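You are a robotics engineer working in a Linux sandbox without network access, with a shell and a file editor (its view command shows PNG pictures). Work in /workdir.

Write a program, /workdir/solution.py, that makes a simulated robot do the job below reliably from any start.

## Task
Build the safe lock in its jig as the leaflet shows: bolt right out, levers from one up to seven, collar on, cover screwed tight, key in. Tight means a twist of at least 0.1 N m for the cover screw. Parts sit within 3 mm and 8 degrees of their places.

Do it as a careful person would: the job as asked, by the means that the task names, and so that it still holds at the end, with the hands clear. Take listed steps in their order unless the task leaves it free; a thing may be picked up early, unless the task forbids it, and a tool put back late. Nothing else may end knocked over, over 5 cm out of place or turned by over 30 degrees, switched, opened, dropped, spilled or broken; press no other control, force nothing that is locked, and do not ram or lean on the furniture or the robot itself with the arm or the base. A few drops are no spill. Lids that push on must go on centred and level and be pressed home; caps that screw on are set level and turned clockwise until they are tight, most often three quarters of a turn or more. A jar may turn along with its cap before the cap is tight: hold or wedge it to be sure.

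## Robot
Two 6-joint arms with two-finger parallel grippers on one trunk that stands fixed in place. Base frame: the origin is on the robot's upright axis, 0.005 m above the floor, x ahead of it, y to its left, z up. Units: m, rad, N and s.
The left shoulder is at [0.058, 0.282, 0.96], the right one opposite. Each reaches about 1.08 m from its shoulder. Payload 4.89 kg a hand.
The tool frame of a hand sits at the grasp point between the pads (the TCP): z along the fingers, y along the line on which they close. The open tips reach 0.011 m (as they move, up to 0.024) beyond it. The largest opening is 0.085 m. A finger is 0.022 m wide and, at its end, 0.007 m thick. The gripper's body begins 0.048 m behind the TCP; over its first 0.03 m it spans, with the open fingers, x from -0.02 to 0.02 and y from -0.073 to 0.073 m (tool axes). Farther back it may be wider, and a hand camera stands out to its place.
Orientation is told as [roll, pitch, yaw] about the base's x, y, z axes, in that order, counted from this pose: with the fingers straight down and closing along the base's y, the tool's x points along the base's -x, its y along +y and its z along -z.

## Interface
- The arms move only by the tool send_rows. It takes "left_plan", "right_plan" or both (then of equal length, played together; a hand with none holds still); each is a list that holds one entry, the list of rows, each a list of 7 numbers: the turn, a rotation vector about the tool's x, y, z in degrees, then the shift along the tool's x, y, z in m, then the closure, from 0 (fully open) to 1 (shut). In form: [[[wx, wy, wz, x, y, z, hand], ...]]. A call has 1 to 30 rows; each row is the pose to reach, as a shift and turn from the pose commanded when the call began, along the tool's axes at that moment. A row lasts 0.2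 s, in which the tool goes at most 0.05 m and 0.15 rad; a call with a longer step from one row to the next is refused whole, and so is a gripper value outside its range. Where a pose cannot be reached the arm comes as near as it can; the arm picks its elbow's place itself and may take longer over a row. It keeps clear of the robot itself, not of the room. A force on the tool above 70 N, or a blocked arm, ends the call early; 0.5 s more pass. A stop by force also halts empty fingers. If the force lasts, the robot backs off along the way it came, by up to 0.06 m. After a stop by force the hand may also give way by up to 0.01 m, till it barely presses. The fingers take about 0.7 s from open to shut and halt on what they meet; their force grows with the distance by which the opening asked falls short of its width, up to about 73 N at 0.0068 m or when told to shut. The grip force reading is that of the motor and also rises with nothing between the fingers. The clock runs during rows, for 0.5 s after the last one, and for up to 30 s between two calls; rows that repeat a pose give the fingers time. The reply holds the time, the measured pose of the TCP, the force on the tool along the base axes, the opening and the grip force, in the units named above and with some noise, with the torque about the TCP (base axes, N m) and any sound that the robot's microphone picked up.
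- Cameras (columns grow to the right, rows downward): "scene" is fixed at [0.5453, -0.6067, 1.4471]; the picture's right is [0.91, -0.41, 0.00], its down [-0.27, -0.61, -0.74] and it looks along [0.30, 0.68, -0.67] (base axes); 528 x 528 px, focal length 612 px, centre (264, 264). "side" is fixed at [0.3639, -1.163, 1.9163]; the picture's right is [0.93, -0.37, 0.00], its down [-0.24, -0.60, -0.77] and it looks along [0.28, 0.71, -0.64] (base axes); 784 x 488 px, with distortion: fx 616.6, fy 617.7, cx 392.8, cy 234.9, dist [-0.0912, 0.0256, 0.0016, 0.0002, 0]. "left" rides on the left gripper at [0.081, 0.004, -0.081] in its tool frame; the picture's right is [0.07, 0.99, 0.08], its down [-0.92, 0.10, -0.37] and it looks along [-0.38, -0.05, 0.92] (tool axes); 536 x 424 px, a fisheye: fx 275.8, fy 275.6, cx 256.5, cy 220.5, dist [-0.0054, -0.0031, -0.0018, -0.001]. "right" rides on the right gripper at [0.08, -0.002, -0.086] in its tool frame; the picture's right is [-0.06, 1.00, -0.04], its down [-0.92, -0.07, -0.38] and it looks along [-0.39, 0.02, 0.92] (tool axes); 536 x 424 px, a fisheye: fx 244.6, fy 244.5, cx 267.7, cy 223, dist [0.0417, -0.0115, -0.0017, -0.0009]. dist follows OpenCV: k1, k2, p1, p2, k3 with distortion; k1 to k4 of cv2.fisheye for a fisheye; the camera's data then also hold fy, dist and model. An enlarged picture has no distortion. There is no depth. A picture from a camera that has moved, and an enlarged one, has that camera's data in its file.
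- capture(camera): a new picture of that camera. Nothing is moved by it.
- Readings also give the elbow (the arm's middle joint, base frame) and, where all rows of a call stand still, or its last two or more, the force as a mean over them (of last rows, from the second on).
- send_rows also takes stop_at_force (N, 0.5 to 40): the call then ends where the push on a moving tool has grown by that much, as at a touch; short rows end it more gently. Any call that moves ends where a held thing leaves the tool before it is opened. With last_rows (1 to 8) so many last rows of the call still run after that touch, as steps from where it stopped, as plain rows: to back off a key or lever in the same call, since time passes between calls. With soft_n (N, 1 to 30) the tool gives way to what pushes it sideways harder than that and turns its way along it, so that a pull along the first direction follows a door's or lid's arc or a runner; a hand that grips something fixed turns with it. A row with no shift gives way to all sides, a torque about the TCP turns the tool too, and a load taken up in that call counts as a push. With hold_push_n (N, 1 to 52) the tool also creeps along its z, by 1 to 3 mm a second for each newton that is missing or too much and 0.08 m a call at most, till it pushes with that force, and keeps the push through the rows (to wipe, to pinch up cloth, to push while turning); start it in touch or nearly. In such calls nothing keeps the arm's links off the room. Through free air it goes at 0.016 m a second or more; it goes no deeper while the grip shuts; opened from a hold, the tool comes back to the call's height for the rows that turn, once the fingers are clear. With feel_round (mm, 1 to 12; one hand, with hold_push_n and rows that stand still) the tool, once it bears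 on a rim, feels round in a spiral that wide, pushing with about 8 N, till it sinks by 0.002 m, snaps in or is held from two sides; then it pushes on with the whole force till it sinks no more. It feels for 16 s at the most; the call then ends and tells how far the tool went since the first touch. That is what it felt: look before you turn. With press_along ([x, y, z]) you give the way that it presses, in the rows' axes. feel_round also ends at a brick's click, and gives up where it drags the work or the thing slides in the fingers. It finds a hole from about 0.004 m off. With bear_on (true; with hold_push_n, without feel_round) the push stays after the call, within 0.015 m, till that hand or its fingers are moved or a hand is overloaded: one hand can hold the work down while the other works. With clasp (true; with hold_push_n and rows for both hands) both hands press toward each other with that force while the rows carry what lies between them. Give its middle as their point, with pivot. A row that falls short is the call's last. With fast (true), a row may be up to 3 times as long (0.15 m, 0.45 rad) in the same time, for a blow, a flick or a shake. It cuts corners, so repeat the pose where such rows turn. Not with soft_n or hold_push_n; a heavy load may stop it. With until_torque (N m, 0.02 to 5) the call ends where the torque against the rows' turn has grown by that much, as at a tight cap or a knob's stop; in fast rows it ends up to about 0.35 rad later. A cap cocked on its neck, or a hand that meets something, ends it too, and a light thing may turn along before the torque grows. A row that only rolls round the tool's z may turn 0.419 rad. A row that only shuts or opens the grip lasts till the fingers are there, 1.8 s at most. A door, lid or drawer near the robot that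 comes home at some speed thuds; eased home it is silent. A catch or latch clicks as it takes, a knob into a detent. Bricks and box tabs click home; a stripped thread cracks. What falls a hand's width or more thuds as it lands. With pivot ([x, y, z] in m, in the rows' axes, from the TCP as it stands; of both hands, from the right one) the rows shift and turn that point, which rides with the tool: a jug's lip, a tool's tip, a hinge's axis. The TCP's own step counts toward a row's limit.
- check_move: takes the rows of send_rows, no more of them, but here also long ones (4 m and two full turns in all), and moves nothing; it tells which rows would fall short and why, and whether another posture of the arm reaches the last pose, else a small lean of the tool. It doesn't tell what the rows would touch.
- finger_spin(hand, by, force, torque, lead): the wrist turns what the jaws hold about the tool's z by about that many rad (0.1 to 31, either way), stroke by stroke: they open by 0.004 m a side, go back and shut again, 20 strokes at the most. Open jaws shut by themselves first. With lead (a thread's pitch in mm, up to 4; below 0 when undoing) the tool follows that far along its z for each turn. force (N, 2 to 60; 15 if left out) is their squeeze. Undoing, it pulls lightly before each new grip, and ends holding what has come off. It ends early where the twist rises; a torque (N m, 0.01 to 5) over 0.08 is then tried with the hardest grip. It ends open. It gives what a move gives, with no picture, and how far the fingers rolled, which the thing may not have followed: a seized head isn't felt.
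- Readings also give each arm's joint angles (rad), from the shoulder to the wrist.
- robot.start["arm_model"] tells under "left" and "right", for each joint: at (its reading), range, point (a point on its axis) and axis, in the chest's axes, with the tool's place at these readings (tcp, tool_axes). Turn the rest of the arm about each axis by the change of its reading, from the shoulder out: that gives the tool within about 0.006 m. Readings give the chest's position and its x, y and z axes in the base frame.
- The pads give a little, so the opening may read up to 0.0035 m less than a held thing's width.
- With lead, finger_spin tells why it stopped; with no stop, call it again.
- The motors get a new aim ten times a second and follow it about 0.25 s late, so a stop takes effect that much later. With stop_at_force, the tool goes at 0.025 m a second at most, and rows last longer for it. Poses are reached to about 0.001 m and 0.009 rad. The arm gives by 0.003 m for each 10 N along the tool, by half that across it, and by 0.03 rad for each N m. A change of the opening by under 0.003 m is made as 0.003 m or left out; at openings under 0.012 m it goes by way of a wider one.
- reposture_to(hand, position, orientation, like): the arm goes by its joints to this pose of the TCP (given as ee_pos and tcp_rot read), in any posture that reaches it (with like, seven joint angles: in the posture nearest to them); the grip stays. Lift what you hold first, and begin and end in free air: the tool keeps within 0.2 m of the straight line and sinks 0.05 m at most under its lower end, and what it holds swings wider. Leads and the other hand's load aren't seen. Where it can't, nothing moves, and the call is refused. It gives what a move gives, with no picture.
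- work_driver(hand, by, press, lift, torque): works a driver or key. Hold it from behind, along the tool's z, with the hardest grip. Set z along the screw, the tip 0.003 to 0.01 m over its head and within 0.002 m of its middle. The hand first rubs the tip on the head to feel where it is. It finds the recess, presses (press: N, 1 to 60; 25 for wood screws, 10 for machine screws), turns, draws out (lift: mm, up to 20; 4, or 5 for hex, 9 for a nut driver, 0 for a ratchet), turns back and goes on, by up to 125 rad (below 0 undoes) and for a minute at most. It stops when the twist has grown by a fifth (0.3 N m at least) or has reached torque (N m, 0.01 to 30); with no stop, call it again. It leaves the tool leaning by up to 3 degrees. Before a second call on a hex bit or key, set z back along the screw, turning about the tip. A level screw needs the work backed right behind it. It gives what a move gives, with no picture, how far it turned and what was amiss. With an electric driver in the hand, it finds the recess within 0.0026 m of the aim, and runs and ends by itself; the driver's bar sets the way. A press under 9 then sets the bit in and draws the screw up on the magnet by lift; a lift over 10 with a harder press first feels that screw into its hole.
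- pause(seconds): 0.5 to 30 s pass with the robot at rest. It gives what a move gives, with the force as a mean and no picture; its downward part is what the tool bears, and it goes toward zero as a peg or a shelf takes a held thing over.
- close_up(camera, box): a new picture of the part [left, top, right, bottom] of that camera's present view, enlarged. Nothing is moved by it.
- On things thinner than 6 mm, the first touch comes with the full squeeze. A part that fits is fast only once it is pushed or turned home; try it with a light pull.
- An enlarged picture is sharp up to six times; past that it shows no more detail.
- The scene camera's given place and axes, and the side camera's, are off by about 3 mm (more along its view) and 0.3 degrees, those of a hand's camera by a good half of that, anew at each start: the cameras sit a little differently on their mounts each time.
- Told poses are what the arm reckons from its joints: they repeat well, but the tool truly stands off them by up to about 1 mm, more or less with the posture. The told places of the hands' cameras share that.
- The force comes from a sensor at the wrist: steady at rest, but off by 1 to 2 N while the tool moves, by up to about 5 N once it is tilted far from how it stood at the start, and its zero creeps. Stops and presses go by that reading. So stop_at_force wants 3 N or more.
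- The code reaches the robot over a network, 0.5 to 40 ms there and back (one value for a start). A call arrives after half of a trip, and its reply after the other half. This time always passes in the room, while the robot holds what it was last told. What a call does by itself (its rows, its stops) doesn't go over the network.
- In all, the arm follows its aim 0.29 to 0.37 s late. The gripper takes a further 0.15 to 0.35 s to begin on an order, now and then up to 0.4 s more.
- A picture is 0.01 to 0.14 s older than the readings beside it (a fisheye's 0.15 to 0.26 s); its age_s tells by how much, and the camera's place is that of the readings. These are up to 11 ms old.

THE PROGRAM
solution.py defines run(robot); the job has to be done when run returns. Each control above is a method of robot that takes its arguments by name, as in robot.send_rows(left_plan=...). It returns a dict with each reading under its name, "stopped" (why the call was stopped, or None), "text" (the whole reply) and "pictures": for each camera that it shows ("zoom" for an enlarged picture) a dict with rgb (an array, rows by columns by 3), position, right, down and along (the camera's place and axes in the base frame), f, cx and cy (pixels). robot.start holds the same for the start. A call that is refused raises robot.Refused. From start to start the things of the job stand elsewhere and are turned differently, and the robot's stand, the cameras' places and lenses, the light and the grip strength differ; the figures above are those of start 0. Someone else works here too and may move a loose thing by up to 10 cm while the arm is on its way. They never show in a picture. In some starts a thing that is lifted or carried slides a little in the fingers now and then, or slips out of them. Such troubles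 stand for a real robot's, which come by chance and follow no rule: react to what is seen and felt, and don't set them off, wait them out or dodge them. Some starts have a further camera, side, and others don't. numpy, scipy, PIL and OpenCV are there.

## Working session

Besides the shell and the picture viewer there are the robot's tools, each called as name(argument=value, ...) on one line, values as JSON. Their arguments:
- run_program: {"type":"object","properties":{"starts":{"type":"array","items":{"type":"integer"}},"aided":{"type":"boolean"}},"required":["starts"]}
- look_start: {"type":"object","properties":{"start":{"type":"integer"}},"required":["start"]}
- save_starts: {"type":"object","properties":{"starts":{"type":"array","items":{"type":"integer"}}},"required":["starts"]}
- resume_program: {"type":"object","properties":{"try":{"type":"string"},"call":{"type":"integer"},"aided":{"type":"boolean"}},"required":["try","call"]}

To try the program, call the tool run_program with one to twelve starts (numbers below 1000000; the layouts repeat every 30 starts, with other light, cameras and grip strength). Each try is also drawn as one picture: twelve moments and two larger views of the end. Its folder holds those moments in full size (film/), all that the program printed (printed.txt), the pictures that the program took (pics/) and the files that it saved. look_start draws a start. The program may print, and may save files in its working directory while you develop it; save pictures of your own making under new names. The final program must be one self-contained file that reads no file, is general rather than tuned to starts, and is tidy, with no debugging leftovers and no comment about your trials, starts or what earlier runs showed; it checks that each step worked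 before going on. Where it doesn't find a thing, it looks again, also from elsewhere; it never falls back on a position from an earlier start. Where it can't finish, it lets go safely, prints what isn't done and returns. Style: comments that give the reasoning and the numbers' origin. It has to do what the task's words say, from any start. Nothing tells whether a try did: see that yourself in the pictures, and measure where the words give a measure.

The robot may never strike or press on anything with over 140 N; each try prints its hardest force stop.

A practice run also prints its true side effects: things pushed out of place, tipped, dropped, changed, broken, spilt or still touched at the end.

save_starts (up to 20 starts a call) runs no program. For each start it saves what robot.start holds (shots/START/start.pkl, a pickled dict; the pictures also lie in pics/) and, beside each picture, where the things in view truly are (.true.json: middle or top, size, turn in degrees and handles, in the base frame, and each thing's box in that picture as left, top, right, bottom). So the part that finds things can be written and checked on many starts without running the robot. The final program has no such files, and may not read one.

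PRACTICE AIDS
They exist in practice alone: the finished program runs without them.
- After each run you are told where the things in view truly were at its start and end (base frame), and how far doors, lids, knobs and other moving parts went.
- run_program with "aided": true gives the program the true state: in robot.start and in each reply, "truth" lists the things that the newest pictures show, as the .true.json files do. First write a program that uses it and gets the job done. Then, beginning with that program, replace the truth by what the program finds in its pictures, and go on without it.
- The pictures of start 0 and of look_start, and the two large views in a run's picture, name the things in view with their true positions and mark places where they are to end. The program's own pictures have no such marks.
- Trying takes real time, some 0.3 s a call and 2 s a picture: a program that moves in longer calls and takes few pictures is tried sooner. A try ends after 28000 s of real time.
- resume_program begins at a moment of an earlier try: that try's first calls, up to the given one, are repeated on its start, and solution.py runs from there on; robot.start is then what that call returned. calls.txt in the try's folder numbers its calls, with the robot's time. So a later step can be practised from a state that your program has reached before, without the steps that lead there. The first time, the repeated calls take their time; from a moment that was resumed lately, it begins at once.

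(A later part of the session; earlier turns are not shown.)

```bash
cd /workdir && cat src/i_fitter.py
```

```text
# ---------------------------------------------------------------- taking the parts and putting them in

SQUEEZE = 4 * MM  # asked under a part's width: about 35 N
LET_GO = 3.2 * MM  # asked over a part's width: the least change of the opening that the gripper makes
TIP_GAP = 0.8 * MM  # kept between the fingertips and what lies under them
DETOUR = 15  # the cost of laying a part down and taking it anew; a millimetre of lacking room costs 3


def room_between(hand_a, hand_b, b_in_a):
    """The room between two hands (m). Their rear parts are less well known, and count as larger."""
    return min((a.distance(apply(pose, b.points)) - 0.2 * np.maximum(0, -0.02 - b.points[:, 2])).min()
               for a, b, pose in ((hand_a, hand_b, b_in_a), (hand_b, hand_a, inv(b_in_a))))


class Planner(Finder):
    """Choosing grips."""

    def crowding(self, tool, opening, part, things):
        """The cost of the hand having less than 1.5 mm of room, summed over the bench and the things."""
        hand = hand_shape(round(opening, 3))
        points = apply(tool, hand.points)
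        rooms = [points[:, 2].min() - self.top]
        for thing in things:
            if thing is not part and (thing is self.tray or norm(thing.middle() - place_of(tool)) < 0.2):
                rooms.append(min(thing.shape.distance(apply(inv(thing.pose), points)).min(),
                                 hand.distance(apply(inv(tool) @ thing.pose, thing.shape.points[::4])).min()))
        return sum(3 * max(0, 1.5 - room / MM) + 20 * np.clip(-room / MM - 0.3, 0, 1) for room in rooms)

    def crowding_at(self, part, grip):
        """The crowding of the open fingers and, where a part has fallen, also that of the closed ones."""
        tool = grip.approach(part.pose)
        stages = [(tool @ shift(z=grip.stretch), grip.opening)] + [(tool, grip.width)] * part.astray
        return max(self.crowding(*stage, part, self.others(part)) for stage in stages)

    def is_in_case(self, part):
        x, y, _ = apply(inv(self.jig.pose), part.middle()) / self.unit
        return abs(x) < 60 and abs(y) < 40 and part.heights().min() < self.jig.pose[2, 3] - 3 * MM

    def stop_height(self, part, seat, in_hand, width):
        """How far over its seat a part is when the fingertips are as low as they may go."""
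        floor = seat[2, 3] + (part.entry if part.kind == "screw" else 0)
        return floor + TIP_GAP - bottom_of(seat @ inv(in_hand), width)

    def best_seat(self, arm, part, in_hand, width, spare=0.01):
        """The cost of putting in a part held like this, and its seat in the case's frame (None: out of reach)."""
        options = []
        for yaw in np.arange(0, 360, 15) * DEG if part.round else [0]:
            seat = part.seat @ turn(z=yaw)
            tool = self.jig.pose @ seat @ inv(in_hand)
            if arm.reaches(tool, spare) and arm.reaches(raised(tool, part.entry + 0.02), spare):
                options.append((0.2 * abs(arm.posture(tool)[1]) * part.round, seat, tool))
        best = np.inf, None
        for cost, seat, tool in sorted(options, key=first_of):
            if cost >= best[0]:
                break
            height = max(0, self.stop_height(part, self.jig.pose @ seat, in_hand, width))
            cost += self.crowding(raised(tool, height), width + LET_GO, part, [self.jig])
            best = min(best, (cost, seat), key=first_of)
        return best

    def plan_return(self, arm, in_hand):
        """The cost of laying the driver back, held like this, and the tool's pose for it (None: out of reach).

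        It may end a little turned, and may be let go with the handle raised or not quite on its flat side.
        """
        driver = self.driver
        home = driver.pose if driver.home is None else driver.home
        middle = shift(*driver.middle(home))
        ways = itertools.product((0, 0.22, -0.22), (0, -0.15, -0.3), np.arange(0, 360, 6) * DEG)
        best = np.inf, None
        for cost, yaw, dip, roll in sorted((8 * abs(a) + 12 * abs(b) + 5 * abs(np.sin(c)), a, b, c) for a, b, c in ways):
            tool = middle @ turn(z=yaw) @ inv(middle) @ home @ turn(y=dip) @ turn(z=roll) @ inv(in_hand)
            if cost < best[0] and tool[2, 2] < -0.5 and arm.reaches(tool) and arm.reaches(raised(tool, 0.06)):
                best = min(best, (cost + self.crowding(tool, 0.037, driver, self.others(driver)), tool), key=first_of)
        return best

    def plan_stroke(self, arm, in_hand, screw):
        """The tool's pose with the driver's tip 4 mm over a screw, and how far it can swing (0: out of reach).

        A stroke is 10 degrees over a half or a quarter turn, so that the cross finds the recess again at its start.
        """
        spot = apply(screw.pose, (0, 0, SCREW * self.unit + 4 * MM))
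        ahead = spot - arm.shoulder
        held = turn(z=np.arctan2(ahead[1], ahead[0]) - yaw_of(inv(in_hand) @ DOWN)) @ inv(in_hand)
        for yaw, angle in np.array([(95, 190), (65, 100), (50, 100)]) * DEG:
            hover = shift(*spot) @ turn(z=yaw) @ held
            if all(arm.reaches(pose, 0.005) for pose in arm.arc(hover, spot, angle)):
                return hover, angle
        return None, 0.0

    def takeovers(self, arm, part):
        """The grips with which an arm could take a part from the other hand and put it in, the best first."""
        grips = [grip for grip in grips_for(part) if not (grip.roll or grip.twist or grip.offset or grip.probe)]
        options = [(grip.cost + min(DETOUR, self.best_seat(arm, part, inv(grip.tool), grip.width)[0]), grip)
                   for grip in grips]
        return sorted(options, key=first_of)

    def plan_handover(self, giver, held, width, takeovers):
        """The cost, the other hand's grip and the part's pose for passing on a part (held: the tool in its frame).

        The hands meet in a V, each from its own side, low over the bench in front of the jig. The V stays
        under 156 degrees, as a hand that points straight sideways puts two of its wrist's axes in line.
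        """
        hand = hand_shape(round(width + 8 * MM, 3))
        spot = shift(apply(self.jig.pose, (0, -0.16, 0))[0], 0, self.top + 0.13)
        for cost, grip in takeovers:
            a, b = held[:3, 2], grip.tool[:3, 2]
            if np.cos(156 * DEG) < a @ b < np.cos(80 * DEG):
                pose = spot @ inv(shift(*grip.point) @ axes_of((b - a) * giver.shoulder[1], -a - b))
                if (giver.reaches(pose @ held, 0.04) and self.other(giver).reaches(pose @ grip.tool, 0.04)
                        and room_between(hand, hand_shape(grip.opening), inv(held) @ grip.tool) > 1.2 * MM):
                    return cost, grip, pose
        return np.inf, None, None

    def choose_grip(self, part, tried):
        """The arm and the grip that have reach and room both where the part lies and where it goes."""
        if part.kind == "collar" and part.pose[2, 2] < 0:  # its two faces are alike
            part.pose = part.pose @ shift(z=COLLAR * self.unit) @ turn(x=np.pi)
        if part.kind == "driver":  # any side of it will do as the upper one
            axis = part.pose[:3, 2]
            part.pose = shift(*place_of(part.pose)) @ axes_of(np.cross(axis, (0, 0, 1)), axis)
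        nearer = self.right if apply(inv(self.jig.pose), part.middle())[0] > 0 else self.left
        grips = grips_for(part) + (pinches_for(part) if part.astray else [])
        if self.is_in_case(part):  # there the fingers would jam it, if they had to move it
            grips = [grip for grip in grips if not (grip.offset or grip.twist)]
        across = 8 if part.kind == "driver" else 2  # the cost of reaching over to the other arm's side
        options = [(grip.cost + across * (arm is not nearer) + (arm is not self.arm), arm, grip)
                   for arm in (self.left, self.right) for grip in grips]
        takeovers = functools.cache(self.takeovers)
        best = np.inf, None, None
        for cost, arm, grip in sorted(options, key=first_of):
            if cost >= best[0]:
                break
            tool = grip.approach(part.pose)
            if tool[2, 2] > -0.55 or not (self.in_range(arm, tool) and arm.reaches(raised(tool, 0.06))):
                continue
            for distance, angle in (apart(other, tool) for other in tried):
                cost += 3 * (distance < 1.5 * MM and angle < 0.05) + 2 * (distance < 8 * MM and angle < 0.6)
            cost += self.crowding_at(part, grip)
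            if cost >= best[0]:
                continue
            if part.kind == "driver":
                unfit = grip.pinch or not all(self.plan_stroke(arm, inv(grip.tool), screw)[1] for screw in self.screws)
                cost += DETOUR * unfit + min(2 * DETOUR, self.plan_return(arm, inv(grip.tool))[0])
            elif grip.pinch:
                onward = self.plan_handover(arm, grip.tool, grip.width, takeovers(self.other(arm), part))[0]
                cost += min(DETOUR + 5, onward)
            else:
                cost += min(DETOUR, self.best_seat(arm, part, inv(grip.tool), grip.width)[0])
            if cost < best[0]:
                best = cost, arm, grip
        if best[1] is None:
            raise Trouble(f"the {part.name} is out of reach")
        dbg('grip', part.name, best[1].side, 'cost %.1f' % best[0], {k: np.round(v * (1e3 if k == 'point' else 1), 3) for k, v in vars(best[2]).items() if k not in ('tool', 'axes') and np.any(v)})
        return best[1:]


class Fitter(Planner):
    """Taking the parts and putting them into the case."""

    def persist(self, part, step, is_done, tries):
        """Repeat a step with a part in hand, finding and taking the part anew whenever it gets away."""
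        tried = []
        for _ in range(tries):
            if is_done():
                break
            try:
                if part.in_hand is not None:
                    step(part)
                elif part.known:
                    self.pick(part, tried)
                else:
                    self.find_lost(part)
                    part.seated = self.lies_in(part, self.jig.pose @ part.seat)
            except Slipped:
                dbg('NOTE slipped', part.name)
                self.arm.load.known = False
                self.unload(self.arm)
        return is_done()

    def fit(self, part):
        if not self.persist(part, self.lay_back if part is self.driver else self.put_in, lambda: part.seated, 30):
            raise Trouble(f"the {part.name} would not go in its place")

    # -- taking

    def look_closely(self, part):
        """Measure a part anew from just above it: it may have been moved meanwhile. True if it is there."""
        view = self.arm.look(part.surround(0.012))
        if part.astray and view.misses(part.shape, part.pose):
            return True  # it has just been seen from three sides
        tilt = {"lever": 3, "key": 1.5}.get(part.kind, 0.3)
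        pose, support = best_fit(part.shape, [part.pose], view, spread_of(2, 0.3, tilt, 3), hiders=self.hiders(part))
        part.known = support > SEEN and (part.astray or self.bears_its_mark(part, view, pose))
        if part.known:
            part.pose = pose
        return part.known

    def pick(self, part, tried):
        """Try once to take a part. A hand holds it afterwards only by a grip that it can work with."""
        arm, grip = self.choose_grip(part, tried)
        self.use(arm)
        planned = grip.approach(part.pose)
        if part.astray and (part.flat or (part.kind in ("screw", "key") and tilt_of(part.pose) > 45 * DEG)):
            misses = sum(apart(tool, planned)[0] < 0.05 for tool in tried)
            if self.crowding_at(part, grip) + 2.5 * misses > (4.5 if self.is_in_case(part) else DETOUR):
                tried.clear()
                self.make_room(part)
                return
        up = (part.pose @ grip.axes)[:3, 2]
        lift = ((apply(part.pose, part.shape.points) @ up).max()
                - (apply(planned, hand_shape(grip.opening).points) @ up).min() + 0.008)
        arm.opening = grip.opening
        self.travel(shift(*lift * up) @ raised(planned, 0.012))
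        tried.append(planned)
        if not self.look_closely(part) or np.any(np.greater(apart(planned, grip.approach(part.pose)), (3 * MM, 0.08))):
            return
        tool = grip.approach(part.pose)
        part.astray |= len(tried) > 2  # from now on any grip will do
        arm.move(shift(*lift * up) @ tool, step=0.01)
        if grip.probe:
            # As the fingers stretch, the arm gives by about a millimetre under a few newtons; it rises by the rest.
            if arm.touch_down(shift(*-grip.probe * up) @ tool) and grip.stretch > MM:
                arm.move(shift(*(grip.stretch - MM) * up) @ arm.aim)
        elif arm.feel(tool, step=2.5 * MM):
            dbg('touched at', (arm.pose - tool)[2, 3] / MM, arm.force)
            arm.move(raised(arm.aim, 0.7 * MM))
        if place_of(arm.pose - tool) @ up > 4.2 * MM - grip.probe / 2 or not self.close_on(arm, part, grip):
            dbg('NOTE no hold', (arm.pose - tool)[2, 3] / MM)
            arm.move(shift(*lift * up) @ tool, step=0.01)
            return
        low = arm.aim
        arm.move(raised(low, 0.026), step=0.008)
        if not self.look_at_load(part):
            arm.touch_down(low)
            self.let_go(arm)
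            part.known = False
            return
        if grip.pinch and part.kind == "driver":
            self.lay_back(part)
        elif grip.pinch and not self.hand_over(part):
            self.set_down(part)

    def make_room(self, part):
        """Get a small part out of a tight corner. If that is in the case, the case is emptied first."""
        if not self.is_in_case(part):
            room = min(0, self.room_around(part, part.pose)) - MM
            steps = [step for length in (0.012, 0.022, 0.032) for step in circle(0, 0, 2 * length)[::2]
                     if all(self.room_around(part, shift(*share * step) @ part.pose) > room for share in (0.3, 0.6, 1))]
            halo = np.array([point for point in part.surround(0.018) if point[2] > part.middle()[2]])
            self.drag(part, min(steps, default=(0, 0), key=lambda step: sum(
                np.sum(shape.distance(apply(inv(place) @ shift(*step), halo)) < 0) for shape, place in self.scene(part))))
        elif self.bolt.seated:
            self.take_pile_out()
        else:  # lengthwise from between the post and the bosses, then across to the middle
            x, y = (6 * MM, 0) - apply(inv(self.jig.pose), part.middle())[:2]
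            self.drag(part, x * self.jig.pose[:2, 0], self.jig.pose[:2, :2] @ (x, y))
        part.known = False

    def drag(self, part, *steps):
        """Slide a part along with the shut fingertips on top: rubber holds it better than what it lies on."""
        arm, face = self.arm, part.middle() + (0, 0, 2 * MM)
        if part.kind == "screw":
            face = apply(part.pose, part.shape.points[part.heights().argmax()])
        presses = [Grip(face + aside, yaw, 0.0, 0.0, pitch * DEG, cost=norm(aside) / MM / 3)
< truncated 34 characters >p.zeros(3), *np.c_[circle(0, 0, 0.012)[::4], np.zeros(8)]]
                   for yaw in yaw_of(self.jig.pose) + np.arange(0, 360, 90) * DEG for pitch in (0, 15, -15, 30, -30)]
        options = [(press.cost + self.crowding(press.tool, 0, part, self.others(part)), press.tool) for press in presses
                   if all(arm.reaches(way @ press.tool) for way in (shift(), shift(z=0.05), shift(*steps[-1])))]
        if not options:
            raise Trouble(f"the {part.name} is out of reach")
        tool = min(options, key=first_of)[1]
        arm.opening = 0.0
        self.travel(raised(tool, 0.035), rest=0)
        arm.touch_down(raised(tool, -0.015))
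        dbg('NOTE drag', '%.1f' % min(options, key=first_of)[0], (arm.pose - tool)[2, 3] / MM, np.array(steps) / MM)
        if arm.pose[2, 3] < tool[2, 3] + 0.008:
            pressed = raised(arm.aim, -1.5 * MM)
            arm.move(pressed, *(shift(*step) @ pressed for step in steps), step=2 * MM, hold_push_n=7.0, stop_at_force=20.0)
            part.pose = shift(*steps[-1]) @ part.pose
        arm.move(raised(arm.aim, 0.04), step=0.008)

    def take_out(self, part):
        """Lay a part on the bench, unless it turns out to be in its seat."""
        def is_done():
            return part.in_hand is None and (part.seated or part.heights().min() < self.top + 0.008)

        if not self.persist(part, self.set_down, is_done, 12):
            raise Trouble(f"the {part.name} would not come out again")

    def take_pile_out(self):
        """Lift the bolt out by its head, like a tray with the levers on it."""
        bolt = self.bolt
        dbg('NOTE pile out')
        if self.pile is None:
            self.pile = [lever for lever in self.levers if lever.seated]
            bolt.shape = bolt.shape.loaded_with([(lever.shape, inv(bolt.pose) @ lever.pose) for lever in self.pile])
        for lever in self.pile:
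            lever.known = lever.seated = False
        bolt.astray = bolt.seated = False
        self.take_out(bolt)
        self.look_closely(bolt)

    def put_pile_back(self):
        """Levers that catch on the post are taken off. Once the top one is in its place, so are those under it."""
        bolt = self.bolt
        if not self.persist(bolt, self.put_in, lambda: bolt.in_hand is None and self.is_in_case(bolt), 8):
            raise Trouble("the bolt would not go in again")
        pile, self.pile, bolt.shape = self.pile, None, bolt_shape(self.scale)
        for part in (bolt, *pile):
            part.pose, part.known, part.seated = self.jig.pose @ part.seat, True, True
        for lever in reversed(pile):
            self.overlook(lever.middle(), 0.07)
            if self.check_seat(lever, self.look_at_case() @ lever.seat):
                break
            self.take_out(lever)
        for lever in pile:
            self.fit(lever)

    def close_on(self, arm, part, grip):
        """Shut the fingers on a part. If the width tells that they missed it, open them again."""
        # A thin edge at the very tips of the pads springs out of a hard grip.
        firmness = {"bolt": 2, "cover": 2, "driver": 3, "lever": 0.65 if grip.probe else 1}.get(part.kind, 1)
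        arm.grip(max(0.0, grip.width - firmness * SQUEEZE))
        dbg('gripped', part.name, 'width %.1f of %.1f' % (arm.width / MM, grip.width / MM), arm.reply[arm.side + '_grip_force'], arm.force)
        if arm.is_empty() or not -4 * MM < arm.width - grip.width < 2 * MM:
            arm.grip(grip.opening)
            return False
        # The pads centre the part and turn it in line with them; along them it stays where it was.
        miss = place_of(inv(grip.approach(part.pose)) @ arm.pose)
        part.in_hand, part.width = shift(-miss[0], 0, -miss[2]) @ inv(grip.tool), grip.width
        arm.load, part.seated = part, False
        if part.home is None:
            part.home = part.pose
        return True

    def look_at_load(self, part, doubtful=False):
        """Measure how a part sits in the fingers. False if it is not seen there.

        One picture hardly tells a small slide along the fingers from one across them. So the former is
        only believed when it is plain to see, or when the part has just missed its seat.
        """
        arm = self.arm
        part.pose = arm.pose @ part.in_hand
        view = arm.look(part.surround(0.016))
        if view.misses(part.shape, part.pose):
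            return True  # it sits as it was gripped
        options = dict(hiders=self.hiders(part), axes=arm.pose)
        pads = arm.pose @ shift(z=tip_depth(part.width) - 4 * MM)
        firm = np.array([1.5 * MM, 0.5 * MM, 0.2 * MM, 0.01, 0.02, 0.02])
        loose = firm * (1.5, 1, 6, 3, 5, 2)

        def slid(*ranges):
            """The best fit from shifts along the tool's x and z (mm) and turns about its x and y (degrees)."""
            guesses = [pads @ shift(x * MM, 0, z * MM) @ turn(roll * DEG, swivel * DEG) @ inv(pads) @ part.pose
                       for x, z, roll, swivel in sorted(itertools.product(*ranges), key=norm)]
            return refine(part.shape, best_fit(part.shape, guesses, view, loose, 0.8, **options)[0], view, loose, **options)

        pose, support = best_fit(part.shape, [part.pose], view, loose if doubtful else firm, **options)
        other = slid([0], (2, 4, 6), [0], [0])
        if other[1] > support + 0.05 and (doubtful or place_of(other[0] - pose) @ arm.pose[:3, 2] > 1.5 * MM):
            pose, support = other
        if support < SEEN + 0.12:
            other = slid((0, 4, -4), (0, 3, 6), range(-10, 11, 5), range(-25, 26, 5))
            if other[1] > max(support, SEEN) + 0.08:  # the best of many guesses has some support by chance
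                pose, support = other
        dbg('in hand', part.name, place_of(inv(arm.pose) @ pose - part.in_hand) / MM, rotvec_of(inv(arm.pose) @ pose @ inv(part.in_hand)) / DEG, 'w %.1f' % (arm.width / MM))
        if support > SEEN:
            part.pose, part.in_hand = pose, inv(arm.pose) @ pose
        return support > SEEN

    def unload(self, arm):
        part, arm.load = arm.load, None
        if part:
            part.pose, part.in_hand = arm.pose @ part.in_hand, None

    def let_go(self, arm):
        opening = np.clip(arm.load.width + LET_GO, 0.0125, WIDEST)
        self.unload(arm)
        arm.grip(opening)

    def hand_over(self, part):
        """Pass a part to the other hand, which takes it the right way up. False if it stays where it is."""
        giver, taker = self.arm, self.other(self.arm)
        _, grip, meeting = self.plan_handover(giver, inv(part.in_hand), part.width, self.takeovers(taker, part))
        if grip is None:
            return False
        dbg('NOTE handover', part.name, grip.point / MM, grip.pitch / DEG, grip.yaw / DEG)
        self.travel(meeting @ inv(part.in_hand))
        if not self.look_at_load(part):
            return False
        taker.opening = grip.opening
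        clear = tip_depth(grip.opening) - apply(inv(grip.tool), part.shape.points)[:, 2].min() + 0.012
        self.travel(part.pose @ grip.tool @ shift(z=-clear - 0.08), taker, rest=0)
        taker.move(part.pose @ grip.tool @ shift(z=-clear), step=0.02, rest=2)
        pose, support = best_fit(part.shape, [part.pose], taker.look(part.surround(0.012)), spread_of(1.2, 1.2, 2, 2),
                                 hiders=[(hand_shape(giver.width), giver.pose)])
        if support > SEEN:
            part.pose = pose
        taken = not taker.feel(part.pose @ grip.tool, step=2.5 * MM) and self.close_on(taker, part, grip)
        idle = giver if taken else taker
        idle.load = None
        idle.grip(np.clip(idle.width + 6 * MM * taken, 0.0125, WIDEST))
        idle.move(idle.aim @ shift(z=-0.08), step=0.012)
        self.arm = idle
        self.use(self.other(idle))
        return taken

    def set_down(self, part):
        """Lay a held part on the free bench in front of the jig, turned as nearly as can be as it is to go in."""
        arm = self.arm
        # The hand leans by up to 45 degrees to level it. From there it tips over by itself, face up if it can.
        pose = DOWN @ part.in_hand
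        face = pose[:3, 2] * (1 if tilt_of(pose) < 122 * DEG else -1)
        angle = 0 if part.kind in ("key", "screw", "driver") else min(np.arccos(np.clip(face[2], -1, 1)), 45 * DEG)
        pose = turn(*angle * direction(np.cross(face, (0, 0, 1)))) @ shift(*-part.middle(pose)) @ pose
        pose = raised(pose, self.top - min(part.heights(pose).min(), bottom_of(pose @ inv(part.in_hand), part.width)))
        taken = np.concatenate([apply(t.pose, t.shape.points[::5]) for t in self.others(part)])[:, :2]
        options = []
        for x, y, yaw in itertools.product(np.arange(-0.2, 0.21, 0.04), (-0.16, -0.2), np.arange(0, 360, 20) * DEG):
            spot = apply(self.jig.pose, (x, y, 0))[:2]
            laid = shift(*spot) @ turn(z=yaw) @ pose
            if arm.reaches(laid @ inv(part.in_hand), 0.03):
                lack = max(0, 0.09 - norm(taken - spot, axis=1).min())
                options.append((100 * lack + abs(x) + abs(wrap(yaw_of(laid) - yaw_of(self.jig.pose))), laid))
        dbg('NOTE set down', part.name)
        self.lay_at(min(options, key=first_of)[1] @ inv(part.in_hand))
        part.known = False

    def lay_at(self, tool):
        self.travel(raised(tool, 0.03), rest=0)
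        self.arm.touch_down(raised(tool, -0.004))
        self.let_go(self.arm)
        self.arm.move(raised(self.arm.aim, 0.03) @ shift(z=-0.015), step=0.008, rest=2)

    def lay_back(self, driver):
        """Lay the driver where it was taken from, and look whether it has stayed there."""
        tool = self.plan_return(self.arm, driver.in_hand)[1]
        if tool is None:
            self.set_down(driver)
        else:
            self.lay_at(tool)
            driver.seated = self.look_closely(driver) and self.lies_in(driver, driver.home)

    # -- putting in

    def look_at_case(self):
        """The case as the arm reckons it in this posture, which is up to a millimetre off any other."""
        view = self.arm.look(self.jig.surround(0.0))
        pose, support = best_fit(self.jig.shape, [self.jig.pose], view, spread_of(1, 0.5, 0.15, 0.2),
                                 hiders=self.hiders(self.jig))
        return pose if support > SEEN else self.jig.pose

    def put_in(self, part):
        """Bring a held part over its seat, lower it and let it go. Where it will not go in, lay it down."""
        arm = self.arm
        if self.pile is not None and part is not self.bolt:
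            self.set_down(part)
            self.put_pile_back()
            return
        for count, aside in enumerate(((0, 0), (0, 0), (1, 0), (-1, 0), (0, 1), (0, -1))):
            cost, place = self.best_seat(arm, part, part.in_hand, part.width, spare=0.002)
            if cost > 2 * DETOUR:
                break
            hover = part.entry + 4 * MM
            self.travel(raised(self.jig.pose @ place, hover) @ inv(part.in_hand))
            if not self.look_at_load(part, doubtful=count > 0):
                break
            seat = self.look_at_case() @ place
            tool = seat @ shift(*np.multiply(aside, MM)) @ inv(part.in_hand)
            arm.align(raised(tool, hover), apply(part.in_hand, part.fits))
            dbg('aligned', (apply(inv(seat) @ arm.pose @ part.in_hand, part.fits) - part.fits)[:, :2].ravel() / MM)
            lowest = max(-3 * MM, self.stop_height(part, seat, part.in_hand, part.width))
            arm.touch_down(raised(tool, lowest))
            height = (arm.pose - tool)[2, 3]
            dbg('lowered to %.1f of %.1f' % (height / MM, lowest / MM), arm.force)
            if height < max(3 * MM, lowest + 2 * MM, part.proud + part.entry / 3):  # well in: it slides home by itself
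                self.let_go(arm)
                arm.move(raised(arm.aim, hover - height + 0.012), step=0.008, rest=1)
                self.check_seat(part, seat)
                return
            dbg('NOTE missed seat', part.name, height / MM)
            arm.move(raised(tool, hover), step=0.008)
        self.set_down(part)

    def check_seat(self, part, seat):
        """Look whether a part lies in its seat."""
        part.pose = raised(seat, part.proud)
        view = self.arm.look(part.surround(0.012))
        part.pose, support = best_fit(part.shape, [part.pose], view, spread_of(1, 1, 1, 2), hiders=self.hiders(part))
        part.known = part.seated = (support > SEEN and self.bears_its_mark(part, view, part.pose)
                                    and self.lies_in(part, seat))
        dbg('SEATED?' if part.seated else 'NOTE unseated', part.name, place_of(inv(seat) @ part.pose) / MM, rotvec_of(inv(seat) @ part.pose) / DEG)
        return part.seated

    def shoot_bolt(self):
        """Look whether the bolt is still right out. If it is not, draw it out by its head."""
        bolt = self.bolt
        bolt.astray = False
        for _ in range(4):
            view = self.overlook(apply(bolt.pose, bolt.fits[1]), 0.06)
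            seat = self.look_at_case() @ bolt.seat
            guesses = [seat @ shift(-depth * MM) for depth in range(0, 15, 2)]
            bolt.pose, support = best_fit(bolt.shape, guesses, view, spread_of(1, 0.3, 0.3, 1), hiders=self.hiders(bolt))
            lack = -(inv(seat) @ bolt.pose)[0, 3]
            dbg('bolt lacks %.1f' % (lack / MM))
            bolt.seated = support > SEEN and lack < 1.8 * MM
            if bolt.seated:
                return
            if support > SEEN:
                dbg('NOTE shoot bolt')
                arm, grip = self.choose_grip(bolt, [])
                self.use(arm)
                tool = grip.approach(bolt.pose)
                arm.opening = grip.opening
                self.travel(raised(tool, 0.03))
                if not arm.feel(tool, step=2.5 * MM):
                    arm.grip(grip.width - SQUEEZE)
                    arm.feel(shift(*(lack + 0.5 * MM) * seat[:3, 0]) @ tool, force=12.0)
                    arm.grip(grip.opening)
                arm.move(raised(arm.aim, 0.03), step=0.01)
        raise Trouble("the bolt would not come right out")

    def lies_in(self, part, seat):
        """True if a part is within the 3 mm and 8 degrees asked for, less a margin for the measuring."""
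        if part is self.driver:  # it may be 5 cm and 30 degrees off
            return part.home is not None and (norm(part.middle() - part.middle(part.home)) < 0.03
                                              and tilt_of(inv(part.home) @ part.pose) < 22 * DEG)
        off = inv(raised(seat, part.proud)) @ part.pose
        misses = apply(off, part.fits) - part.fits
        angle = tilt_of(off) if part.round else norm(rotvec_of(off))
        return (norm(misses[:, :2], axis=1).max() < 2.3 * MM and abs(misses[:, 2]).max() < 2.6 * MM + part.proud / 4
                and angle < (12 if part.proud else 6) * DEG)
```

```bash
cd /workdir && cat src/k_screws.py src/m_run.py
```

```text
# ---------------------------------------------------------------- the cover screws

PITCH = 1.0 * MM
TIGHT = 0.2  # N m. 0.1 is asked for; the wrist's sensor has a noise of 0.025, and drifts with the posture


class Builder(Fitter):
    """Screwing the cover down with the driver.

    Taken off the bench, the driver points about 30 degrees off the fingers. So the hand leans toward the
    robot, which also extends its reach, and works by swinging about the upright driver.
    """

    def read_twist(self):
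        """The torque against turning the driver clockwise."""
        arm = self.arm
        return (arm.torque + np.cross(place_of(arm.pose) - place_of(arm.pose @ self.driver.in_hand), arm.force))[2]

    def wring(self, spot):
        """Turn a screw on in small steps until it is hard to turn. Returns the twist last read."""
        arm, twist = self.arm, 0.0
        for _ in range(8):
            rows = arm.arc(arm.aim, spot, 0.09, 0.7 * MM * (arm.force[2] < 8))
            if twist > 2 * TIGHT or not arm.reaches(rows[-1]) or arm.follow(rows, rest=3):
                break
            twist = self.read_twist()
            dbg('stroke wring %.2f' % twist, arm.force, 'w %.1f' % (arm.width / MM), 'yaw %.0f' % (arm.unwound_yaw(arm.pose) / DEG))
        arm.follow(arm.arc(arm.aim, spot, -0.05))  # under load the tip sticks in the recess
        dbg('stroke eased', arm.torque[2])
        return twist

    def stroke(self, screw, driver):
        """Set the driver on a screw, turn, and swing back. It creeps in the pads, so it is measured each time."""
        arm = self.arm
        hover, angle = self.plan_stroke(arm, driver.in_hand, screw)
        if angle and apart(arm.aim, hover)[0] > 0.01:
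            self.travel(hover)
            screw.pose = raised(self.look_at_case() @ screw.seat, screw.proud)
        seen = self.look_at_load(driver, doubtful=True)
        hover, angle = self.plan_stroke(arm, driver.in_hand, screw)
        spot = place_of(screw.pose)
        held = apply(driver.in_hand, (0, 0, 76 * self.unit)) - (0, 0, 13 * MM)  # from the middle of the pads
        if not (seen and angle and norm(held) < 8 * MM):
            dbg('NOTE retake', held / MM, angle)
            self.lay_back(driver)  # to take it anew
            return
        if apart(arm.aim, hover)[1] > 0.15:
            self.travel(hover)
        arm.align(hover, [place_of(driver.in_hand)], 0.6 * MM)
        arm.touch_down(raised(hover, -0.017))
        dbg('stroke in', (place_of(arm.pose @ driver.in_hand) - spot) / MM, arm.force, '%.0f' % (angle / DEG), 'held', held / MM)
        # 2 mm more make the push 6 N, and let the tip drop as it finds the recess.
        rows = arm.arc(raised(arm.aim, -2 * MM), spot, angle, PITCH * angle / (2 * np.pi))
        twist = self.wring(spot) if arm.follow(rows, until_torque=1.6 * TIGHT) else 0.0
        dbg('stroke end', (place_of(arm.pose @ driver.in_hand) - spot) / MM, arm.force, 'T%.2f' % arm.torque[2], 'yaw %.0f' % (arm.unwound_yaw(arm.pose) / DEG))
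        # The tip sits 3 mm deep in the head. So if it is below the top of a head that is home, the head is within 3 mm.
        is_down = (arm.pose @ driver.in_hand)[2, 3] < spot[2] + SCREW * self.unit - screw.proud
        arm.move(raised(arm.aim, (hover - arm.aim)[2, 3]), step=0.004, rest=3 if twist else 1)
        if twist:
            free = self.read_twist()
            screw.tight = is_down and twist - free > TIGHT
            dbg('stroke free %.2f' % free, arm.force, _tr(self))
        if not screw.tight:
            arm.follow(arm.arc(arm.aim, spot, arm.unwound_yaw(arm.aim) - arm.unwound_yaw(hover)))

    def tighten(self, screw):
        if not self.persist(self.driver, functools.partial(self.stroke, screw), lambda: screw.tight, 70):
            raise Trouble(f"{screw.name} would not come tight")

    # -- the whole job

    def build(self):
        self.survey()
        for part in (self.bolt, *self.levers, self.collar):
            self.fit(part)
        self.shoot_bolt()
        for part in (self.cover, *self.screws):
            self.fit(part)
        self.find([self.driver], apply(self.jig.pose, (0.37, -0.02, 0)), 0.17)
        for screw in self.screws:
            self.tighten(screw)
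        self.fit(self.driver)
        self.fit(self.key)

    def withdraw(self):
        """Lay down whatever is still held, and take both hands clear."""
        for arm in sorted((self.left, self.right), key=lambda arm: arm is not self.arm):
            self.arm = arm
            with contextlib.suppress(Trouble, Slipped, self.robot.Refused):
                if arm.load:
                    (self.lay_back if arm.load is self.driver else self.set_down)(arm.load)
            with contextlib.suppress(Trouble, self.robot.Refused):
                if arm.load:
                    self.let_go(arm)
                self.park(arm)

    def undone(self):
        if not self.parts:
            return ["the lock is not begun"]
        return ([f"{part.name} is not in place" for part in self.parts if not part.seated]
                + [f"{screw.name} is not tight" for screw in self.screws if not screw.tight]
                + ["the screwdriver is not back"] * (self.driver.home is not None and not self.driver.seated))


def run(robot):
    job = Builder(robot)
    try:
        job.build()
    except (Trouble, robot.Refused) as trouble:
        print(f"Stopped: {trouble}.")
    job.withdraw()
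    print("Not done: " + "; ".join(job.undone()) + "." if job.undone() else "The lock is built.")
```

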